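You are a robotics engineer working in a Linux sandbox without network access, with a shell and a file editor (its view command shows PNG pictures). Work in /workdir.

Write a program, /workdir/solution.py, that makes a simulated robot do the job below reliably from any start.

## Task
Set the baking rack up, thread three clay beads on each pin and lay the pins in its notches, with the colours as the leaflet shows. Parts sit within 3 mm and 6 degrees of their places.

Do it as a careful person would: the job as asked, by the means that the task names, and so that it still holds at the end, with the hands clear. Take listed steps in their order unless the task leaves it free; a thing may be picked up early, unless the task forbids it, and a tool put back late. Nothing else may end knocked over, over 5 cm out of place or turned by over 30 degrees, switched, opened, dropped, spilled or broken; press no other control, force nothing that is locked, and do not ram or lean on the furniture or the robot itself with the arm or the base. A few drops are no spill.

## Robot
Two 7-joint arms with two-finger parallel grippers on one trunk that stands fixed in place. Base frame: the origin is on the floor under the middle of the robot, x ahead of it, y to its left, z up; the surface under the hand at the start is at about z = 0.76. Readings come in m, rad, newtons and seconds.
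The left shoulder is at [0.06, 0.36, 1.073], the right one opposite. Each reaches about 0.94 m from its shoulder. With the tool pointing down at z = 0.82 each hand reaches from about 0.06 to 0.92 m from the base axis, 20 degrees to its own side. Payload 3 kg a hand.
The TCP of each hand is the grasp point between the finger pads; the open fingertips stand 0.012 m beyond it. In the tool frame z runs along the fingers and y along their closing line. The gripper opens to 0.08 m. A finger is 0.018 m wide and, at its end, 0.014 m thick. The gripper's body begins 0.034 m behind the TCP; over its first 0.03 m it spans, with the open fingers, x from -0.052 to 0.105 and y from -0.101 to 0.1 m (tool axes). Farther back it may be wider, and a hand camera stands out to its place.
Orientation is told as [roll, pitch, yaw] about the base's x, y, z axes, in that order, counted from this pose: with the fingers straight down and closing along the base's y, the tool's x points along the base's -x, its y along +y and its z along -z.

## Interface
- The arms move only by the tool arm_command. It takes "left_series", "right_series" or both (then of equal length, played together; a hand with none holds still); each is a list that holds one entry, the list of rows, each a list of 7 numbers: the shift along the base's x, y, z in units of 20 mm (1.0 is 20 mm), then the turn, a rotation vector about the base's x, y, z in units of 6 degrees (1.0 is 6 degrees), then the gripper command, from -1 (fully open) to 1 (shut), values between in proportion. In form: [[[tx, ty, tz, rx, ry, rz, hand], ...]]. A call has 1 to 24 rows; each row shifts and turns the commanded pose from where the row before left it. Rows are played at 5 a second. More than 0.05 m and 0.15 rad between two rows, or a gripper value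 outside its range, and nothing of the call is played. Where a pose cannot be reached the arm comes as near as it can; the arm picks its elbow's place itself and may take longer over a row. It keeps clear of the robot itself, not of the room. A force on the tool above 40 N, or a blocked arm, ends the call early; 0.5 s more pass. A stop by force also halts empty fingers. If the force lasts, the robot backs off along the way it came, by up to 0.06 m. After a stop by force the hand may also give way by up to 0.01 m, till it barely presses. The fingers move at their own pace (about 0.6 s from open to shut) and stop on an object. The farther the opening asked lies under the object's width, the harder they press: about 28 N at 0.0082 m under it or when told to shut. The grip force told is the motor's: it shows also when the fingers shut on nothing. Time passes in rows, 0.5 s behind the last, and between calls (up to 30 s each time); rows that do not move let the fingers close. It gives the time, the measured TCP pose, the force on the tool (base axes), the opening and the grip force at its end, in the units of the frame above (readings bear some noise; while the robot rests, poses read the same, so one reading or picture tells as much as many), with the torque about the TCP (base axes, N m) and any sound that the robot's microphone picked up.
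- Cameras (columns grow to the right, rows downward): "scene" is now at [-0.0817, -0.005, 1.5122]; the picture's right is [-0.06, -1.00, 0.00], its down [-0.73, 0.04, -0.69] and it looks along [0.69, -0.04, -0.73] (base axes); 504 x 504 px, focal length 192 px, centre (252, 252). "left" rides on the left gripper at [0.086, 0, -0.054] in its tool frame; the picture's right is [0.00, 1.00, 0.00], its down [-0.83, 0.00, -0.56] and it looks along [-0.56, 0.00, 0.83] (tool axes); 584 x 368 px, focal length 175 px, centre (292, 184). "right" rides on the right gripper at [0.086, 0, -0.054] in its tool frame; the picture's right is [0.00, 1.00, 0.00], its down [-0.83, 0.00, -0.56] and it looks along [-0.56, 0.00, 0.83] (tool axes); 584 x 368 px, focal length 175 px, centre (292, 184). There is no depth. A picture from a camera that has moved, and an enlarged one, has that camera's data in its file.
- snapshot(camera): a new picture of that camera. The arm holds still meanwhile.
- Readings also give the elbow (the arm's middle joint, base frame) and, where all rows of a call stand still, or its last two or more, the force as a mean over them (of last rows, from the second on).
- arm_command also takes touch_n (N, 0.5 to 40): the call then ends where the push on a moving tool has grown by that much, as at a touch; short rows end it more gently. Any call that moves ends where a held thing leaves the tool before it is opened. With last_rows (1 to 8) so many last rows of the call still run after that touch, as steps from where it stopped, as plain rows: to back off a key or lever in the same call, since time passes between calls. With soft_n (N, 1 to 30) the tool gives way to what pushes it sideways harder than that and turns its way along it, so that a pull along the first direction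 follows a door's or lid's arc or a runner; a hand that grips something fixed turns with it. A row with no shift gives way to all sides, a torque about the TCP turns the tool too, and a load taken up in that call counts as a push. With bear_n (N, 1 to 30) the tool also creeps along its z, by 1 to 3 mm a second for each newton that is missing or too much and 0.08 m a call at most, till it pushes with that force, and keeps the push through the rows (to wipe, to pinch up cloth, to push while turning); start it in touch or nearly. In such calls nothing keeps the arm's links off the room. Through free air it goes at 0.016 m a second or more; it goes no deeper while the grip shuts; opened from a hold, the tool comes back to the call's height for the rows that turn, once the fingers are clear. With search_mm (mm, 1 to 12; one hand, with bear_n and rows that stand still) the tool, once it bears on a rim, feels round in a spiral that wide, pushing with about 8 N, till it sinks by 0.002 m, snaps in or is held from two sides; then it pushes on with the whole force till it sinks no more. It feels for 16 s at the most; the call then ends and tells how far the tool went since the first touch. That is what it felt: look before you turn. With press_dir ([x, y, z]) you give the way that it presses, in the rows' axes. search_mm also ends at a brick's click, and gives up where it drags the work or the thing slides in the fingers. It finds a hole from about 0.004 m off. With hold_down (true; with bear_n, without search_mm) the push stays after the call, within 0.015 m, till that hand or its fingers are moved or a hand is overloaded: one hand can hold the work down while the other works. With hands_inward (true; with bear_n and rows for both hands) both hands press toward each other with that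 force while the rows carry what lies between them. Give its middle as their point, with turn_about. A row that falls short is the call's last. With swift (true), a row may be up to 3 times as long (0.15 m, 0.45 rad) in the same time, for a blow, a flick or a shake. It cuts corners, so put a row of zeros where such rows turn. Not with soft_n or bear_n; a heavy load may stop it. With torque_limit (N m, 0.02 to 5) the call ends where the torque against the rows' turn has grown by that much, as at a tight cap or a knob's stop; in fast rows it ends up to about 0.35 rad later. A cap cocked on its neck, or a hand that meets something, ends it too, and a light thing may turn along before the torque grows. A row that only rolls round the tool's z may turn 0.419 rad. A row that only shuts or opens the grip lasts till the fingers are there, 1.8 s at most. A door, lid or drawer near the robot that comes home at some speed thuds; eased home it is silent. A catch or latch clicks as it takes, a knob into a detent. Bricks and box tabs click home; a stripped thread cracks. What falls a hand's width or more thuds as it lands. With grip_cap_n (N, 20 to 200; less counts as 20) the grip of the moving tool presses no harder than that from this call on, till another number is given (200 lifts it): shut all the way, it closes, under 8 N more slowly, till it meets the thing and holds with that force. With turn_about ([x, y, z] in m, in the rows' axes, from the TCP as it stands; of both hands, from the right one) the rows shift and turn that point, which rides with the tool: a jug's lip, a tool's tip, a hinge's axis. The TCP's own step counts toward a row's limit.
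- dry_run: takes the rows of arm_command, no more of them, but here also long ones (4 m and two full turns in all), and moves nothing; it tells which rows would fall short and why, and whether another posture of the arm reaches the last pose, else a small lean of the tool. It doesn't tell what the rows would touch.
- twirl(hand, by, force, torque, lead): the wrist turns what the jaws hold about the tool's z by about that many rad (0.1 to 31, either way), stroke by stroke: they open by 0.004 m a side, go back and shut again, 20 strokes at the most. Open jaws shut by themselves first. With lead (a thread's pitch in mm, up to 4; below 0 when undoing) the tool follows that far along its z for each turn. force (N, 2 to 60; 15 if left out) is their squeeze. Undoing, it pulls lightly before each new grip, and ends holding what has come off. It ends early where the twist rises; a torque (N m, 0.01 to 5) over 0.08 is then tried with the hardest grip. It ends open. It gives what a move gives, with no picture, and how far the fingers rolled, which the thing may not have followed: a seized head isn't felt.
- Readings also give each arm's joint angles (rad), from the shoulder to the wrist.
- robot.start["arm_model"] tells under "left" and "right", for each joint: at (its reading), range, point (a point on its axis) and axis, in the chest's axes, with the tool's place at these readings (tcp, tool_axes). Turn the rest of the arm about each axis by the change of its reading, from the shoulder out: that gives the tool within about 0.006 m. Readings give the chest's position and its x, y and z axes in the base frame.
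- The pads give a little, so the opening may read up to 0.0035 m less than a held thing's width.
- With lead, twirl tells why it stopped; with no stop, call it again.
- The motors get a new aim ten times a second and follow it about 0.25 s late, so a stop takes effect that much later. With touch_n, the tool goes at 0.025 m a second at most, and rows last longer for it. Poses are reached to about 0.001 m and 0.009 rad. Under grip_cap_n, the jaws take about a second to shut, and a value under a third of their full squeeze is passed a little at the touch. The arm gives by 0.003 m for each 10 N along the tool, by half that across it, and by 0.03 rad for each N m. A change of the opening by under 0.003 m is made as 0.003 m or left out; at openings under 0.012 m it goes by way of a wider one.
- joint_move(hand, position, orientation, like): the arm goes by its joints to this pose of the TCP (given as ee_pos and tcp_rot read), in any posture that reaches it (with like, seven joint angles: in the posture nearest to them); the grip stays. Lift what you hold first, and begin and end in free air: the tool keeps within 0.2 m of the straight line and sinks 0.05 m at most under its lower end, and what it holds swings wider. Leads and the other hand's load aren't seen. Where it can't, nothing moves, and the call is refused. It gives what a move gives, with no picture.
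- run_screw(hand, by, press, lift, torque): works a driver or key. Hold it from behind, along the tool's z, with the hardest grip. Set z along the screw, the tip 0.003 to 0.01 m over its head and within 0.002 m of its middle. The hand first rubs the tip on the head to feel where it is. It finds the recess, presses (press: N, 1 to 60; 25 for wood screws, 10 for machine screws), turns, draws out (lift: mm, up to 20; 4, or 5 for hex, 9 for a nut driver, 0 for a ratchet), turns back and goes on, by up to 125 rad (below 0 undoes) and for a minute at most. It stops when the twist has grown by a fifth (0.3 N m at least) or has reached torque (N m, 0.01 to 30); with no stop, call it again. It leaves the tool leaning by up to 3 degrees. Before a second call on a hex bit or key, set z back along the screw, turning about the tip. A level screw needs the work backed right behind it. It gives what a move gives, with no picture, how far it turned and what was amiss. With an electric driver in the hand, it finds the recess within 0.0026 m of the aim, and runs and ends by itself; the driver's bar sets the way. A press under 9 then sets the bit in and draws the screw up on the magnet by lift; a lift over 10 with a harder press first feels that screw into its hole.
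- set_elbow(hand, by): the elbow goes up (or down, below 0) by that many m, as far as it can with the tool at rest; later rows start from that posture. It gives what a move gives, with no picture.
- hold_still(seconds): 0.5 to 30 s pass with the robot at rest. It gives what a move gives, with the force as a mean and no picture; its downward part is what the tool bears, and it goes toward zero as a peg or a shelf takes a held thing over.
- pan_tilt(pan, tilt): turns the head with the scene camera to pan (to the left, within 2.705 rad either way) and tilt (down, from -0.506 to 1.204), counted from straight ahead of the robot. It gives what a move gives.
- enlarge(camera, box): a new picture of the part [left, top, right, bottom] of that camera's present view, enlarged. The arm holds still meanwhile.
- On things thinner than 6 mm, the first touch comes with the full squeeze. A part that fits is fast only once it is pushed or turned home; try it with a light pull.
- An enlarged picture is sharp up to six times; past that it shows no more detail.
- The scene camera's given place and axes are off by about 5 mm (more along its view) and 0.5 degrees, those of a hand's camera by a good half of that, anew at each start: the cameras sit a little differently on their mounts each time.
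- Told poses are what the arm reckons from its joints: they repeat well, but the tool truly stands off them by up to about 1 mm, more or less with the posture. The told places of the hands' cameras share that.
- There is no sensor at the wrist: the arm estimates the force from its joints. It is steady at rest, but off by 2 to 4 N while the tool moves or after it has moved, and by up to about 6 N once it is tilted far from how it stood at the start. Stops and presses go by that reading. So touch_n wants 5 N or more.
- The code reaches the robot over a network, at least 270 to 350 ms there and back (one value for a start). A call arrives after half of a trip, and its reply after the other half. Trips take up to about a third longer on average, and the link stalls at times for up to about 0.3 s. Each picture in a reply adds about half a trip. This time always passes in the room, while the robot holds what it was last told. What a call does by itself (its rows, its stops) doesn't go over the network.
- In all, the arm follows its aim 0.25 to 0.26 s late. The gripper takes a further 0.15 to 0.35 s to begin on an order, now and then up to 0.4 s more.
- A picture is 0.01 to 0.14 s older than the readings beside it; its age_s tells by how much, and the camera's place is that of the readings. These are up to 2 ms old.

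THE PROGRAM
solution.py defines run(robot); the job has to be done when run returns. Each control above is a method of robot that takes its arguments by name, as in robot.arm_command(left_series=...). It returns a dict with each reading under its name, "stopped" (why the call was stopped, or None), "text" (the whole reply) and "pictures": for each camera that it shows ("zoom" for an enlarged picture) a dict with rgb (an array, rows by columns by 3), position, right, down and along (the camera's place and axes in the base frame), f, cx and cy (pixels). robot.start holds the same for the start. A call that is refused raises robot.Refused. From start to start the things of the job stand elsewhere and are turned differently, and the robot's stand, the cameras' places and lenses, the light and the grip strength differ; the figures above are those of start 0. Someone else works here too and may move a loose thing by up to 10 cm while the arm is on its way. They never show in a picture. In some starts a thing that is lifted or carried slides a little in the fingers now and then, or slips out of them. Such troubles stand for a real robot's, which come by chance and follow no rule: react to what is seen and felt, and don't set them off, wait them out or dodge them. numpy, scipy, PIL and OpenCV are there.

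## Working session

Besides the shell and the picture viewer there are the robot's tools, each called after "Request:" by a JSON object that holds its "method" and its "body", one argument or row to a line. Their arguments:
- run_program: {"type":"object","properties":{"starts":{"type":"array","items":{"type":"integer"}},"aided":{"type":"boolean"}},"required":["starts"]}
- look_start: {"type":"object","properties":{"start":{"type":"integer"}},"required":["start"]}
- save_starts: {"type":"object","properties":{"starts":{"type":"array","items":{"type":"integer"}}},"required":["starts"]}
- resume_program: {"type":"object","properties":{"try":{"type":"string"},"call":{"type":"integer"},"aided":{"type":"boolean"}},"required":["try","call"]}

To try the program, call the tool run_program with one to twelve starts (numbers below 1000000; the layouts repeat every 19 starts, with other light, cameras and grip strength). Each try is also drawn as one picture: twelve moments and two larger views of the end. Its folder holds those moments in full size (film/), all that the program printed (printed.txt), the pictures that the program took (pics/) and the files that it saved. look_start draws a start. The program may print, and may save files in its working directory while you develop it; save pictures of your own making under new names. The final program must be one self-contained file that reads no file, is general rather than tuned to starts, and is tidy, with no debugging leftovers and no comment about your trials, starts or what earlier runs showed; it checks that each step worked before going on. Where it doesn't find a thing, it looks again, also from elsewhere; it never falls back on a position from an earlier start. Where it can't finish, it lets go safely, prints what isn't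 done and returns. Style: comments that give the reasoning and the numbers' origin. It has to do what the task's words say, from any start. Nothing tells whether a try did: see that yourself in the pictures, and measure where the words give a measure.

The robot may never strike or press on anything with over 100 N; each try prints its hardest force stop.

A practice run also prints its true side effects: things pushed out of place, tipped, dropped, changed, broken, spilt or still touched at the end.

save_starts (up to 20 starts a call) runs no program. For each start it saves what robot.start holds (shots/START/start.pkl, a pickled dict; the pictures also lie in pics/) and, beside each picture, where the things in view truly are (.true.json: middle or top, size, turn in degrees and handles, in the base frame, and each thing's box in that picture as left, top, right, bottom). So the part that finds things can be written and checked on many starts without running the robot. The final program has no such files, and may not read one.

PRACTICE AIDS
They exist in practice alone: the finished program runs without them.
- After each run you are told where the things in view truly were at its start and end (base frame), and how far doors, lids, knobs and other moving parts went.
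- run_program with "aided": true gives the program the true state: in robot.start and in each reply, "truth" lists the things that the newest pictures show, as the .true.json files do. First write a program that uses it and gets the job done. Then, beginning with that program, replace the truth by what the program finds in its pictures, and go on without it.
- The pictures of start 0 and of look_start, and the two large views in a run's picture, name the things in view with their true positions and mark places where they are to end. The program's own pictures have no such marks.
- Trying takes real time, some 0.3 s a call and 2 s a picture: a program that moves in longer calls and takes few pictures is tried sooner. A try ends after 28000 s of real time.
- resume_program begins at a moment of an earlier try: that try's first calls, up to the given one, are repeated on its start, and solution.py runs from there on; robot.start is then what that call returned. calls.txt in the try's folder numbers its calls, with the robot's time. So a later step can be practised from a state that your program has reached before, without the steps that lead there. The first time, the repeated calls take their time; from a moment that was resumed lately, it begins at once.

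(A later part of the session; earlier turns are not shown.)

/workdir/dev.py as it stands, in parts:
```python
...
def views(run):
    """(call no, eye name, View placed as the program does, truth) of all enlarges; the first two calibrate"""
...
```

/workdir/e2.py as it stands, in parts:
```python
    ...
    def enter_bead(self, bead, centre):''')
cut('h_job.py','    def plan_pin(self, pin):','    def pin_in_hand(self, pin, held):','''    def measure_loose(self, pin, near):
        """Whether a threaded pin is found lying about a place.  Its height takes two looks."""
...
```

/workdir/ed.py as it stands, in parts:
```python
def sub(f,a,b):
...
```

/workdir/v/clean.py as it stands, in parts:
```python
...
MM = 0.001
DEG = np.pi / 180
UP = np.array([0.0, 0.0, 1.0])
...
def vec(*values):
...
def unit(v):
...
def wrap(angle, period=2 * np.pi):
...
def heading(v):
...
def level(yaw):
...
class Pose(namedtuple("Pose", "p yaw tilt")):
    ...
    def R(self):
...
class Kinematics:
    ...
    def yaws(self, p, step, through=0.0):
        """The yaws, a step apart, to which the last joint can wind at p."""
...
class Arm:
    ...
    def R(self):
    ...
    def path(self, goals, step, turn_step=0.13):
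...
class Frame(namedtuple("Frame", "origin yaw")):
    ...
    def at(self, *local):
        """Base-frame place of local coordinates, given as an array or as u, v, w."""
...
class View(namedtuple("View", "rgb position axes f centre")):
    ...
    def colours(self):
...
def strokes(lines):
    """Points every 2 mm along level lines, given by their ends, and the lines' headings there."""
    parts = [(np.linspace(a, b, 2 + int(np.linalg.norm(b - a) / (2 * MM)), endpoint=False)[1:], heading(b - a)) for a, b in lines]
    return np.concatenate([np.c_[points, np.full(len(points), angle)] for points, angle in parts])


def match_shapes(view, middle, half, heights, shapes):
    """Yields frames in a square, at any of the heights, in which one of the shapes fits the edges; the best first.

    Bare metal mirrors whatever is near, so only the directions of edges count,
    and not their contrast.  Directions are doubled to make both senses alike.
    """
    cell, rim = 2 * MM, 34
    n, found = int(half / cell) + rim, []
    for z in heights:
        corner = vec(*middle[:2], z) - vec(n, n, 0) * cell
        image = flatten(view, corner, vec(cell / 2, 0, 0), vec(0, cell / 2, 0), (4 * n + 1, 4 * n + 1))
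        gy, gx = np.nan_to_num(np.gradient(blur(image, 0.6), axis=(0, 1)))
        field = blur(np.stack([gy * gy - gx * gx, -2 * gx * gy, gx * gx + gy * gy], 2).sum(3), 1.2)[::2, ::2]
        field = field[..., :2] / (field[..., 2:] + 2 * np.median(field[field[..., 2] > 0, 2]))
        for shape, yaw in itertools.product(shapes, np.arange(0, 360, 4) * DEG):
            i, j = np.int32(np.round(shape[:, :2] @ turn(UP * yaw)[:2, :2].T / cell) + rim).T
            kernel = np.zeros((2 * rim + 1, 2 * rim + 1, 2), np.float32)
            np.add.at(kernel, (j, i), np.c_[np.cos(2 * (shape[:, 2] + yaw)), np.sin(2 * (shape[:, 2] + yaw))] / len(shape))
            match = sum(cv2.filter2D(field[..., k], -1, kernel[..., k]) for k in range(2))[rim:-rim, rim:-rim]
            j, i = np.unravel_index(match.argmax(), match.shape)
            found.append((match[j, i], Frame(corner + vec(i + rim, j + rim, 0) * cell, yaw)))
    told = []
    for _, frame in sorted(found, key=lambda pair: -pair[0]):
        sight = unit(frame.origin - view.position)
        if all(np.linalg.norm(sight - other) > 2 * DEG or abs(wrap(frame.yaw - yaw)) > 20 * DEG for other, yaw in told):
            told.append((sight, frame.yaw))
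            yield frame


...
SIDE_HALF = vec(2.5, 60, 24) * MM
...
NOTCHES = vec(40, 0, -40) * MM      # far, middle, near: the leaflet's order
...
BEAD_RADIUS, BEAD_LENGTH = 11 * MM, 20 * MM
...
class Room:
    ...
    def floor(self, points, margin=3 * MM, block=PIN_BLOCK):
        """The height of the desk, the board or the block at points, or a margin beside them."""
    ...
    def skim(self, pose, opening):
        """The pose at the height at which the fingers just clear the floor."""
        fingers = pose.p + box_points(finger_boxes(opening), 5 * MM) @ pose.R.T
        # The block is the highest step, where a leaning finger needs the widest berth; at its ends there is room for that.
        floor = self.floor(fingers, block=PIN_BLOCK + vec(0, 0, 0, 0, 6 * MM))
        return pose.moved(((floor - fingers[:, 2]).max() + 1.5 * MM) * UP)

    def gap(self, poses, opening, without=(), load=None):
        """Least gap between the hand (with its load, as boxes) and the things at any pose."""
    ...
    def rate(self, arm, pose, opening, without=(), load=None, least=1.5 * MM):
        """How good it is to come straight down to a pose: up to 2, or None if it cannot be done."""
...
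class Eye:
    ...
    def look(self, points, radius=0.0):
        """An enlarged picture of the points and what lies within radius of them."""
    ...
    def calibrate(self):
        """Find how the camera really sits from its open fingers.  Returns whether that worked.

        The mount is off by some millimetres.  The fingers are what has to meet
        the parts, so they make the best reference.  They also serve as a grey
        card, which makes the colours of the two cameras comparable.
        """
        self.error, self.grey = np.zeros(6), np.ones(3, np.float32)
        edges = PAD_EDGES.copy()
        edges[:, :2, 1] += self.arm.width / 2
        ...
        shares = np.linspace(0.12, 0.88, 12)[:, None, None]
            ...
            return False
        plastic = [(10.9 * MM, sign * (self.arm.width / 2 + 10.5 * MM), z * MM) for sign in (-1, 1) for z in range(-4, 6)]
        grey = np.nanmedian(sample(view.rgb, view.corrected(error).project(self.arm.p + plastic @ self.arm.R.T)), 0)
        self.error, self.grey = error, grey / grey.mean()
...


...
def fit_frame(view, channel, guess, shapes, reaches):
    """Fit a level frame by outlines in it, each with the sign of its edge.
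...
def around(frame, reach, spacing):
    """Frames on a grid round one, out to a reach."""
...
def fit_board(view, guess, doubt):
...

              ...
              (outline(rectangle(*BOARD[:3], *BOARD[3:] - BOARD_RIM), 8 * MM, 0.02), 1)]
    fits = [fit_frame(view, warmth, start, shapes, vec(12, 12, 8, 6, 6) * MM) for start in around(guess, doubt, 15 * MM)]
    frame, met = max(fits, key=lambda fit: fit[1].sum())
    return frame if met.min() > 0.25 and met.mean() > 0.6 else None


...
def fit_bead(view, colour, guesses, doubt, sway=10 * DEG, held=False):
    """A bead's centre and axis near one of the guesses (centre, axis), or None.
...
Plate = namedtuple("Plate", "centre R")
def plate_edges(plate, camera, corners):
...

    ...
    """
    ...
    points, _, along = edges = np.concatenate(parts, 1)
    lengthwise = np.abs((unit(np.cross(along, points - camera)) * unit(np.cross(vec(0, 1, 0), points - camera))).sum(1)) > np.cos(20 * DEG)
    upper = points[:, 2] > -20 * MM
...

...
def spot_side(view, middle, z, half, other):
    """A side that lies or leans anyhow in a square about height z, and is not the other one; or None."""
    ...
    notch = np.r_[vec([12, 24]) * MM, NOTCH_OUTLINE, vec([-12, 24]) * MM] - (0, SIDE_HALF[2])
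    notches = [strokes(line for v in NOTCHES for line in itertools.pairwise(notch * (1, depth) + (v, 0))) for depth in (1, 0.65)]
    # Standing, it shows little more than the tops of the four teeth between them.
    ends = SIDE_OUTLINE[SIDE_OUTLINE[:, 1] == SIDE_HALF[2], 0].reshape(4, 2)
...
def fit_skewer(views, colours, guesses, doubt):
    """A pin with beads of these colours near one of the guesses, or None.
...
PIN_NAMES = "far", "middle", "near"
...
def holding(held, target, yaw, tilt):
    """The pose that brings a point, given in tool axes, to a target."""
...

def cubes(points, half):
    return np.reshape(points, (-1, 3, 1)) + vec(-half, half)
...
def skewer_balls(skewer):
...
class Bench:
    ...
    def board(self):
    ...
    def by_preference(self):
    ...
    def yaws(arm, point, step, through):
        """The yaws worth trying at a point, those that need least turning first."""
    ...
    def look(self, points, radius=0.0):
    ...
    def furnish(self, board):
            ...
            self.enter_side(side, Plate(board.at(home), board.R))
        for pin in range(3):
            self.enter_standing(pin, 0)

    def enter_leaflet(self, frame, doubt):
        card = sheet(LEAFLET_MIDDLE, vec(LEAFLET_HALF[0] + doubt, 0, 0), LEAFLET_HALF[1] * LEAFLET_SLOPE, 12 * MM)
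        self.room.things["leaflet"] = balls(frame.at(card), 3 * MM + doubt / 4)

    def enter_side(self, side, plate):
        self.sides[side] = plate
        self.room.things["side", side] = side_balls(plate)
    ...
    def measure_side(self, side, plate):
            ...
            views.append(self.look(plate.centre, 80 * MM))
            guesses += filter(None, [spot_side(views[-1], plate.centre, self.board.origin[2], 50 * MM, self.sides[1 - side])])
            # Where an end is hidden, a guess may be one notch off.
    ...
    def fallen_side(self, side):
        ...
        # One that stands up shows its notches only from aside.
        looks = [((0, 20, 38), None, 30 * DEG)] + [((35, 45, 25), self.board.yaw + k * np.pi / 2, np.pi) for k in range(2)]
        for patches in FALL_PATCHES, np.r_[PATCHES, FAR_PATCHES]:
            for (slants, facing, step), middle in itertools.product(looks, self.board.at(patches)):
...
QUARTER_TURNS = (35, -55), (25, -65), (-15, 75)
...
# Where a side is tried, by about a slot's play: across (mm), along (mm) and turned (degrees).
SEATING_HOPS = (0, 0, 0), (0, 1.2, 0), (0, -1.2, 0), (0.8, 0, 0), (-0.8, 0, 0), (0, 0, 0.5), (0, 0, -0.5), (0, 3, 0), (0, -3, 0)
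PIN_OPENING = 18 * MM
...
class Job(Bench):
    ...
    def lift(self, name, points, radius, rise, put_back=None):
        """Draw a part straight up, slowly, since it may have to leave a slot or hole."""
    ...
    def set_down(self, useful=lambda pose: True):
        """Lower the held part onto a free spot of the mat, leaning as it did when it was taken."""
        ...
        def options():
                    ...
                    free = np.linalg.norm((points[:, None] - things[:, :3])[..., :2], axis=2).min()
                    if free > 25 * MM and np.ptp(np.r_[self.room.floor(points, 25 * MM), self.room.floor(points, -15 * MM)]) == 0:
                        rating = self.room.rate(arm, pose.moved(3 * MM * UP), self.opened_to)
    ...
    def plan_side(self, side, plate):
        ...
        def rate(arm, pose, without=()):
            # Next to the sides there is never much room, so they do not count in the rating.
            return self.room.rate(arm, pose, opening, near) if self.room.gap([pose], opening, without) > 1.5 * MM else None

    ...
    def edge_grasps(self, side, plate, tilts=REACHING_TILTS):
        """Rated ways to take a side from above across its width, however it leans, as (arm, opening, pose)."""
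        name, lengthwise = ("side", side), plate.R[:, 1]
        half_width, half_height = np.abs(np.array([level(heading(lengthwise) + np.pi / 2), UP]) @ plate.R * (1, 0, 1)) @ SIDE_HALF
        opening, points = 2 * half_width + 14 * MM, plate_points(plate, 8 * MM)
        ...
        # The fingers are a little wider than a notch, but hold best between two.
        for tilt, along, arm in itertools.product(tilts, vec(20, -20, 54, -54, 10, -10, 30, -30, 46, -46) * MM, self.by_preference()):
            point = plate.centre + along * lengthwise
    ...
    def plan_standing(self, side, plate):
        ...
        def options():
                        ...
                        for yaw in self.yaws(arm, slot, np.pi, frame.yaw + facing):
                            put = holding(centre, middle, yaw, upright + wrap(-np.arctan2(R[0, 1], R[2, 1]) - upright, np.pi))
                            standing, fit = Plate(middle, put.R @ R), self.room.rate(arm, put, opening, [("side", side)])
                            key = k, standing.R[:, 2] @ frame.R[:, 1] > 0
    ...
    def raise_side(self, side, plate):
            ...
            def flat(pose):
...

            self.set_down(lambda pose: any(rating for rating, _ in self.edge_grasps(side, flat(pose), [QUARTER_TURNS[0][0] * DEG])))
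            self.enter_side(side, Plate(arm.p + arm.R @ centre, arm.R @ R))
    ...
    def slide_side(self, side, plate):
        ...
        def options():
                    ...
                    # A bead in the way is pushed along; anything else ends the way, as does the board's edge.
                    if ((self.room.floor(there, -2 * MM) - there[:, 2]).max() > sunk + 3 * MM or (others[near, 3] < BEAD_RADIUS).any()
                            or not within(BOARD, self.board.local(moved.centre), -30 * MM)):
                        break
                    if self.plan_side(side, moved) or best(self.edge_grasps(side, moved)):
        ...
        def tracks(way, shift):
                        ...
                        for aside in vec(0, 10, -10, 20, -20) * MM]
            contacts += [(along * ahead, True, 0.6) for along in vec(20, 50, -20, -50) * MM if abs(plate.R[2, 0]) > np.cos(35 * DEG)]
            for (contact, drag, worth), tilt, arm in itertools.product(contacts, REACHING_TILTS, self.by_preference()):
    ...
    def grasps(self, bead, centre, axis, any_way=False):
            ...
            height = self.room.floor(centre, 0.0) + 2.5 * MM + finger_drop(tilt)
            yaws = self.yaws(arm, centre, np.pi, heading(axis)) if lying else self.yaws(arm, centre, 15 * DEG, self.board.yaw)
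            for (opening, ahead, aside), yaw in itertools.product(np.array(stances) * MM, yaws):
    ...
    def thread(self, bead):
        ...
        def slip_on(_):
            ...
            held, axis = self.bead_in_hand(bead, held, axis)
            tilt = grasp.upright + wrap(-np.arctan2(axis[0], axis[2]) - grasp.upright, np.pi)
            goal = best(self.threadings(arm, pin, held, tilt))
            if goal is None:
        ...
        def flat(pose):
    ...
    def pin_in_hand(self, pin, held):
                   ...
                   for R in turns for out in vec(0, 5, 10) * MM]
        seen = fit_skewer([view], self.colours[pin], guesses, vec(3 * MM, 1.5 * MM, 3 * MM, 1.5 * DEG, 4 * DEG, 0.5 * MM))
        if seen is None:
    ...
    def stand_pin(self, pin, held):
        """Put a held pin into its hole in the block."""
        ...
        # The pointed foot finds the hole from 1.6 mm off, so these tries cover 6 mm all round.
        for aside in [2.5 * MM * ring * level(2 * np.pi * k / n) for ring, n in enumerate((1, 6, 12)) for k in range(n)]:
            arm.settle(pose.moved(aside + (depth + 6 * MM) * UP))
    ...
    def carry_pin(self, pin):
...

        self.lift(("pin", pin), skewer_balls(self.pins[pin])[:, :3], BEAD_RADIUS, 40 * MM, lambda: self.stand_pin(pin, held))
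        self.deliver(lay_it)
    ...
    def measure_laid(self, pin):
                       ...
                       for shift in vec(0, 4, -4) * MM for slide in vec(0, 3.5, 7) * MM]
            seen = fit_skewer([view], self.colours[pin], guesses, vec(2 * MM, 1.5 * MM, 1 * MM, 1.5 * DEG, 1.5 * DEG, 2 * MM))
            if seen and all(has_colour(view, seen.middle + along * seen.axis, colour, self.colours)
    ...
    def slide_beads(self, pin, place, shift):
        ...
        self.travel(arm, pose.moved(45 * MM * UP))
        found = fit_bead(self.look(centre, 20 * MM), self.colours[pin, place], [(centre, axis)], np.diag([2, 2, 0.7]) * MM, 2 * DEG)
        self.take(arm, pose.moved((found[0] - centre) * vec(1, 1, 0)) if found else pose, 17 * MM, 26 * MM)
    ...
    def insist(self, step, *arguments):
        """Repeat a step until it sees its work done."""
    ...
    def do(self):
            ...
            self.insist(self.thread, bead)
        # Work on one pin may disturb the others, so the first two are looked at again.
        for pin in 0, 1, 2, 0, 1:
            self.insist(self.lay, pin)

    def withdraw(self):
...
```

```bash
cd /workdir && python3 - <<'E'
from ed import *
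import glob,os
sub('h_job.py','''        # Work on one pin may disturb the others, so the first two are looked at again.
        for pin in 0, 1, 2, 0, 1:
            self.insist(self.lay, pin)
''','''        for pin in range(3):
            try:
                self.insist(self.lay, pin)
            except Trouble:
                print(f"The {PIN_NAMES[pin]} pin has to wait until the others are out of the way.")
        # Work on one pin may have disturbed the others, so all are looked at again.
        for pin in range(3):
            self.insist(self.lay, pin)
''')
def anysub(a,b):
    fs=[f for f in glob.glob('src/*.py') if a in open(f).read()]
    assert len(fs)==1,(a,fs)
    sub(os.path.basename(fs[0]),a,b)
anysub('''    parts = [(np.linspace(a, b, 2 + int(np.linalg.norm(b - a) / (2 * MM)), endpoint=False)[1:], heading(b - a)) for a, b in lines]''',
'''    parts = [(np.linspace(a, b, 2 + int(np.linalg.norm(b - a) / (2 * MM)), endpoint=False)[1:], heading(b - a))
             for a, b in lines]''')
anysub('''            np.add.at(kernel, (j, i), np.c_[np.cos(2 * (shape[:, 2] + yaw)), np.sin(2 * (shape[:, 2] + yaw))] / len(shape))''',
'''            doubled = 2 * (shape[:, 2] + yaw)
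            np.add.at(kernel, (j, i), np.c_[np.cos(doubled), np.sin(doubled)] / len(shape))''')
anysub('''        # The block is the highest step, where a leaning finger needs the widest berth; at its ends there is room for that.''',
'''        # The block is the highest step, where a leaning finger needs the widest berth; its ends leave room for that.''')
anysub('''        plastic = [(10.9 * MM, sign * (self.arm.width / 2 + 10.5 * MM), z * MM) for sign in (-1, 1) for z in range(-4, 6)]''',
'''        plastic = [(10.9 * MM, sign * (self.arm.width / 2 + 10.5 * MM), z * MM)
                   for sign in (-1, 1) for z in range(-4, 6)]''')
anysub('''    fits = [fit_frame(view, warmth, start, shapes, vec(12, 12, 8, 6, 6) * MM) for start in around(guess, doubt, 15 * MM)]''',
'''    fits = [fit_frame(view, warmth, start, shapes, vec(12, 12, 8, 6, 6) * MM)
            for start in around(guess, doubt, 15 * MM)]''')
anysub('''    lengthwise = np.abs((unit(np.cross(along, points - camera)) * unit(np.cross(vec(0, 1, 0), points - camera))).sum(1)) > np.cos(20 * DEG)''',
'''    edge, long_edge = (unit(np.cross(way, points - camera)) for way in (along, vec(0, 1, 0)))
    lengthwise = np.abs((edge * long_edge).sum(1)) > np.cos(20 * DEG)''')
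anysub('''    notches = [strokes(line for v in NOTCHES for line in itertools.pairwise(notch * (1, depth) + (v, 0))) for depth in (1, 0.65)]''',
'''    notches = [strokes(line for v in NOTCHES for line in itertools.pairwise(notch * (1, depth) + (v, 0)))
               for depth in (1, 0.65)]''')
anysub('''            guesses += filter(None, [spot_side(views[-1], plate.centre, self.board.origin[2], 50 * MM, self.sides[1 - side])])''',
'''            spotted = spot_side(views[-1], plate.centre, self.board.origin[2], 50 * MM, self.sides[1 - side])
            guesses += [spotted] if spotted else []''')
anysub('''        looks = [((0, 20, 38), None, 30 * DEG)] + [((35, 45, 25), self.board.yaw + k * np.pi / 2, np.pi) for k in range(2)]''',
'''        looks = [((0, 20, 38), None, 30 * DEG)]
        looks += [((35, 45, 25), self.board.yaw + k * np.pi / 2, np.pi) for k in range(2)]''')
anysub('''SEATING_HOPS = (0, 0, 0), (0, 1.2, 0), (0, -1.2, 0), (0.8, 0, 0), (-0.8, 0, 0), (0, 0, 0.5), (0, 0, -0.5), (0, 3, 0), (0, -3, 0)''',
'''SEATING_HOPS = [(0, 0, 0), (0, 1.2, 0), (0, -1.2, 0), (0.8, 0, 0), (-0.8, 0, 0),
                (0, 0, 0.5), (0, 0, -0.5), (0, 3, 0), (0, -3, 0)]''')
anysub('''                    if free > 25 * MM and np.ptp(np.r_[self.room.floor(points, 25 * MM), self.room.floor(points, -15 * MM)]) == 0:''',
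'''                    floors = np.r_[self.room.floor(points, 25 * MM), self.room.floor(points, -15 * MM)]
                    if free > 25 * MM and np.ptp(floors) == 0:''')
anysub('''            return self.room.rate(arm, pose, opening, near) if self.room.gap([pose], opening, without) > 1.5 * MM else None''',
'''            is_clear = self.room.gap([pose], opening, without) > 1.5 * MM
            return self.room.rate(arm, pose, opening, near) if is_clear else None''')
anysub('''        half_width, half_height = np.abs(np.array([level(heading(lengthwise) + np.pi / 2), UP]) @ plate.R * (1, 0, 1)) @ SIDE_HALF''',
'''        across = level(heading(lengthwise) + np.pi / 2)
        half_width, half_height = np.abs(np.array([across, UP]) @ plate.R * (1, 0, 1)) @ SIDE_HALF''')
anysub('''        for tilt, along, arm in itertools.product(tilts, vec(20, -20, 54, -54, 10, -10, 30, -30, 46, -46) * MM, self.by_preference()):''',
'''        places = vec(20, -20, 54, -54, 10, -10, 30, -30, 46, -46) * MM
        for tilt, along, arm in itertools.product(tilts, places, self.by_preference()):''')
anysub('''                            put = holding(centre, middle, yaw, upright + wrap(-np.arctan2(R[0, 1], R[2, 1]) - upright, np.pi))
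                            standing, fit = Plate(middle, put.R @ R), self.room.rate(arm, put, opening, [("side", side)])''',
'''                            put = holding(centre, middle, yaw, erecting(R[:, 1], upright))
                            standing = Plate(middle, put.R @ R)
                            fit = self.room.rate(arm, put, opening, [("side", side)])''')
anysub('''            tilt = grasp.upright + wrap(-np.arctan2(axis[0], axis[2]) - grasp.upright, np.pi)
''','''            tilt = erecting(axis, grasp.upright)
''')
anysub('''def cubes(points, half):''','''def erecting(axis, near):
    """The tilt, next to a given one, at which a line in tool axes is upright."""
    return near + wrap(-np.arctan2(axis[0], axis[2]) - near, np.pi)


def cubes(points, half):''')
anysub('''            self.set_down(lambda pose: any(rating for rating, _ in self.edge_grasps(side, flat(pose), [QUARTER_TURNS[0][0] * DEG])))''',
'''            tilts = [QUARTER_TURNS[0][0] * DEG]
            self.set_down(lambda pose: any(rating for rating, _ in self.edge_grasps(side, flat(pose), tilts)))''')
anysub('''                    if ((self.room.floor(there, -2 * MM) - there[:, 2]).max() > sunk + 3 * MM or (others[near, 3] < BEAD_RADIUS).any()
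''','''                    if ((self.room.floor(there, -2 * MM) - there[:, 2]).max() > sunk + 3 * MM
                            or (others[near, 3] < BEAD_RADIUS).any()
''')
anysub('''            contacts += [(along * ahead, True, 0.6) for along in vec(20, 50, -20, -50) * MM if abs(plate.R[2, 0]) > np.cos(35 * DEG)]''',
'''            if abs(plate.R[2, 0]) > np.cos(35 * DEG):
                contacts += [(along * ahead, True, 0.6) for along in vec(20, 50, -20, -50) * MM]''')
anysub('''            yaws = self.yaws(arm, centre, np.pi, heading(axis)) if lying else self.yaws(arm, centre, 15 * DEG, self.board.yaw)''',
'''            yaws = self.yaws(arm, centre, *((np.pi, heading(axis)) if lying else (15 * DEG, self.board.yaw)))''')
anysub('''        seen = fit_skewer([view], self.colours[pin], guesses, vec(3 * MM, 1.5 * MM, 3 * MM, 1.5 * DEG, 4 * DEG, 0.5 * MM))''',
'''        doubts = vec(3 * MM, 1.5 * MM, 3 * MM, 1.5 * DEG, 4 * DEG, 0.5 * MM)
        seen = fit_skewer([view], self.colours[pin], guesses, doubts)''')
anysub('''        for aside in [2.5 * MM * ring * level(2 * np.pi * k / n) for ring, n in enumerate((1, 6, 12)) for k in range(n)]:''',
'''        tries = [2.5 * MM * ring * level(2 * np.pi * k / n) for ring, n in enumerate((1, 6, 12)) for k in range(n)]
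        for aside in tries:''')
anysub('''        self.lift(("pin", pin), skewer_balls(self.pins[pin])[:, :3], BEAD_RADIUS, 40 * MM, lambda: self.stand_pin(pin, held))''',
'''        points = skewer_balls(self.pins[pin])[:, :3]
        self.lift(("pin", pin), points, BEAD_RADIUS, 40 * MM, lambda: self.stand_pin(pin, held))''')
anysub('''            seen = fit_skewer([view], self.colours[pin], guesses, vec(2 * MM, 1.5 * MM, 1 * MM, 1.5 * DEG, 1.5 * DEG, 2 * MM))''',
'''            doubts = vec(2 * MM, 1.5 * MM, 1 * MM, 1.5 * DEG, 1.5 * DEG, 2 * MM)
            seen = fit_skewer([view], self.colours[pin], guesses, doubts)''')
anysub('''        found = fit_bead(self.look(centre, 20 * MM), self.colours[pin, place], [(centre, axis)], np.diag([2, 2, 0.7]) * MM, 2 * DEG)''',
'''        view = self.look(centre, 20 * MM)
        found = fit_bead(view, self.colours[pin, place], [(centre, axis)], np.diag([2, 2, 0.7]) * MM, 2 * DEG)''')
E
python3 final.py v/clean.py; grep -n -B8 -A8 "long_edge = " src/f_see.py; ./mk.sh
```

```text
2545 lines; over 120: 0 max 120
282-        along = unit(b - a)
283-        outward = np.cross(along, vec(1, 0, 0))
284-        edges = [(points + face, outward, along)]
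285-        # Where the camera sees onto the narrow face, its other three edges show as well.
286-        if unit(camera - a) @ outward > 0.4:
287-            edges += [(points - face, outward, along), (np.array([a, b]), np.array([-along, along]), vec(1, 0, 0))]
288-        parts += [np.stack(np.broadcast_arrays(*edge)) for edge in edges]
289-    points, _, along = edges = np.concatenate(parts, 1)
290:    edge, long_edge = (unit(np.cross(way, points - camera)) for way in (along, vec(0, 1, 0)))
291-    lengthwise = np.abs((edge * long_edge).sum(1)) > np.cos(20 * DEG)
292-    upper = points[:, 2] > -20 * MM
293-    return edges[:, upper & lengthwise], edges[:, upper & ~lengthwise], edges[:, ~upper]
294-
295-
296-# How a side is sought: the doubt about its shifts and turns in its own axes,
297-# its outline, the reaches of the fit, and the share of edges that must be met.
298-# The more freedom a fit has, the more edges it meets by chance.
```

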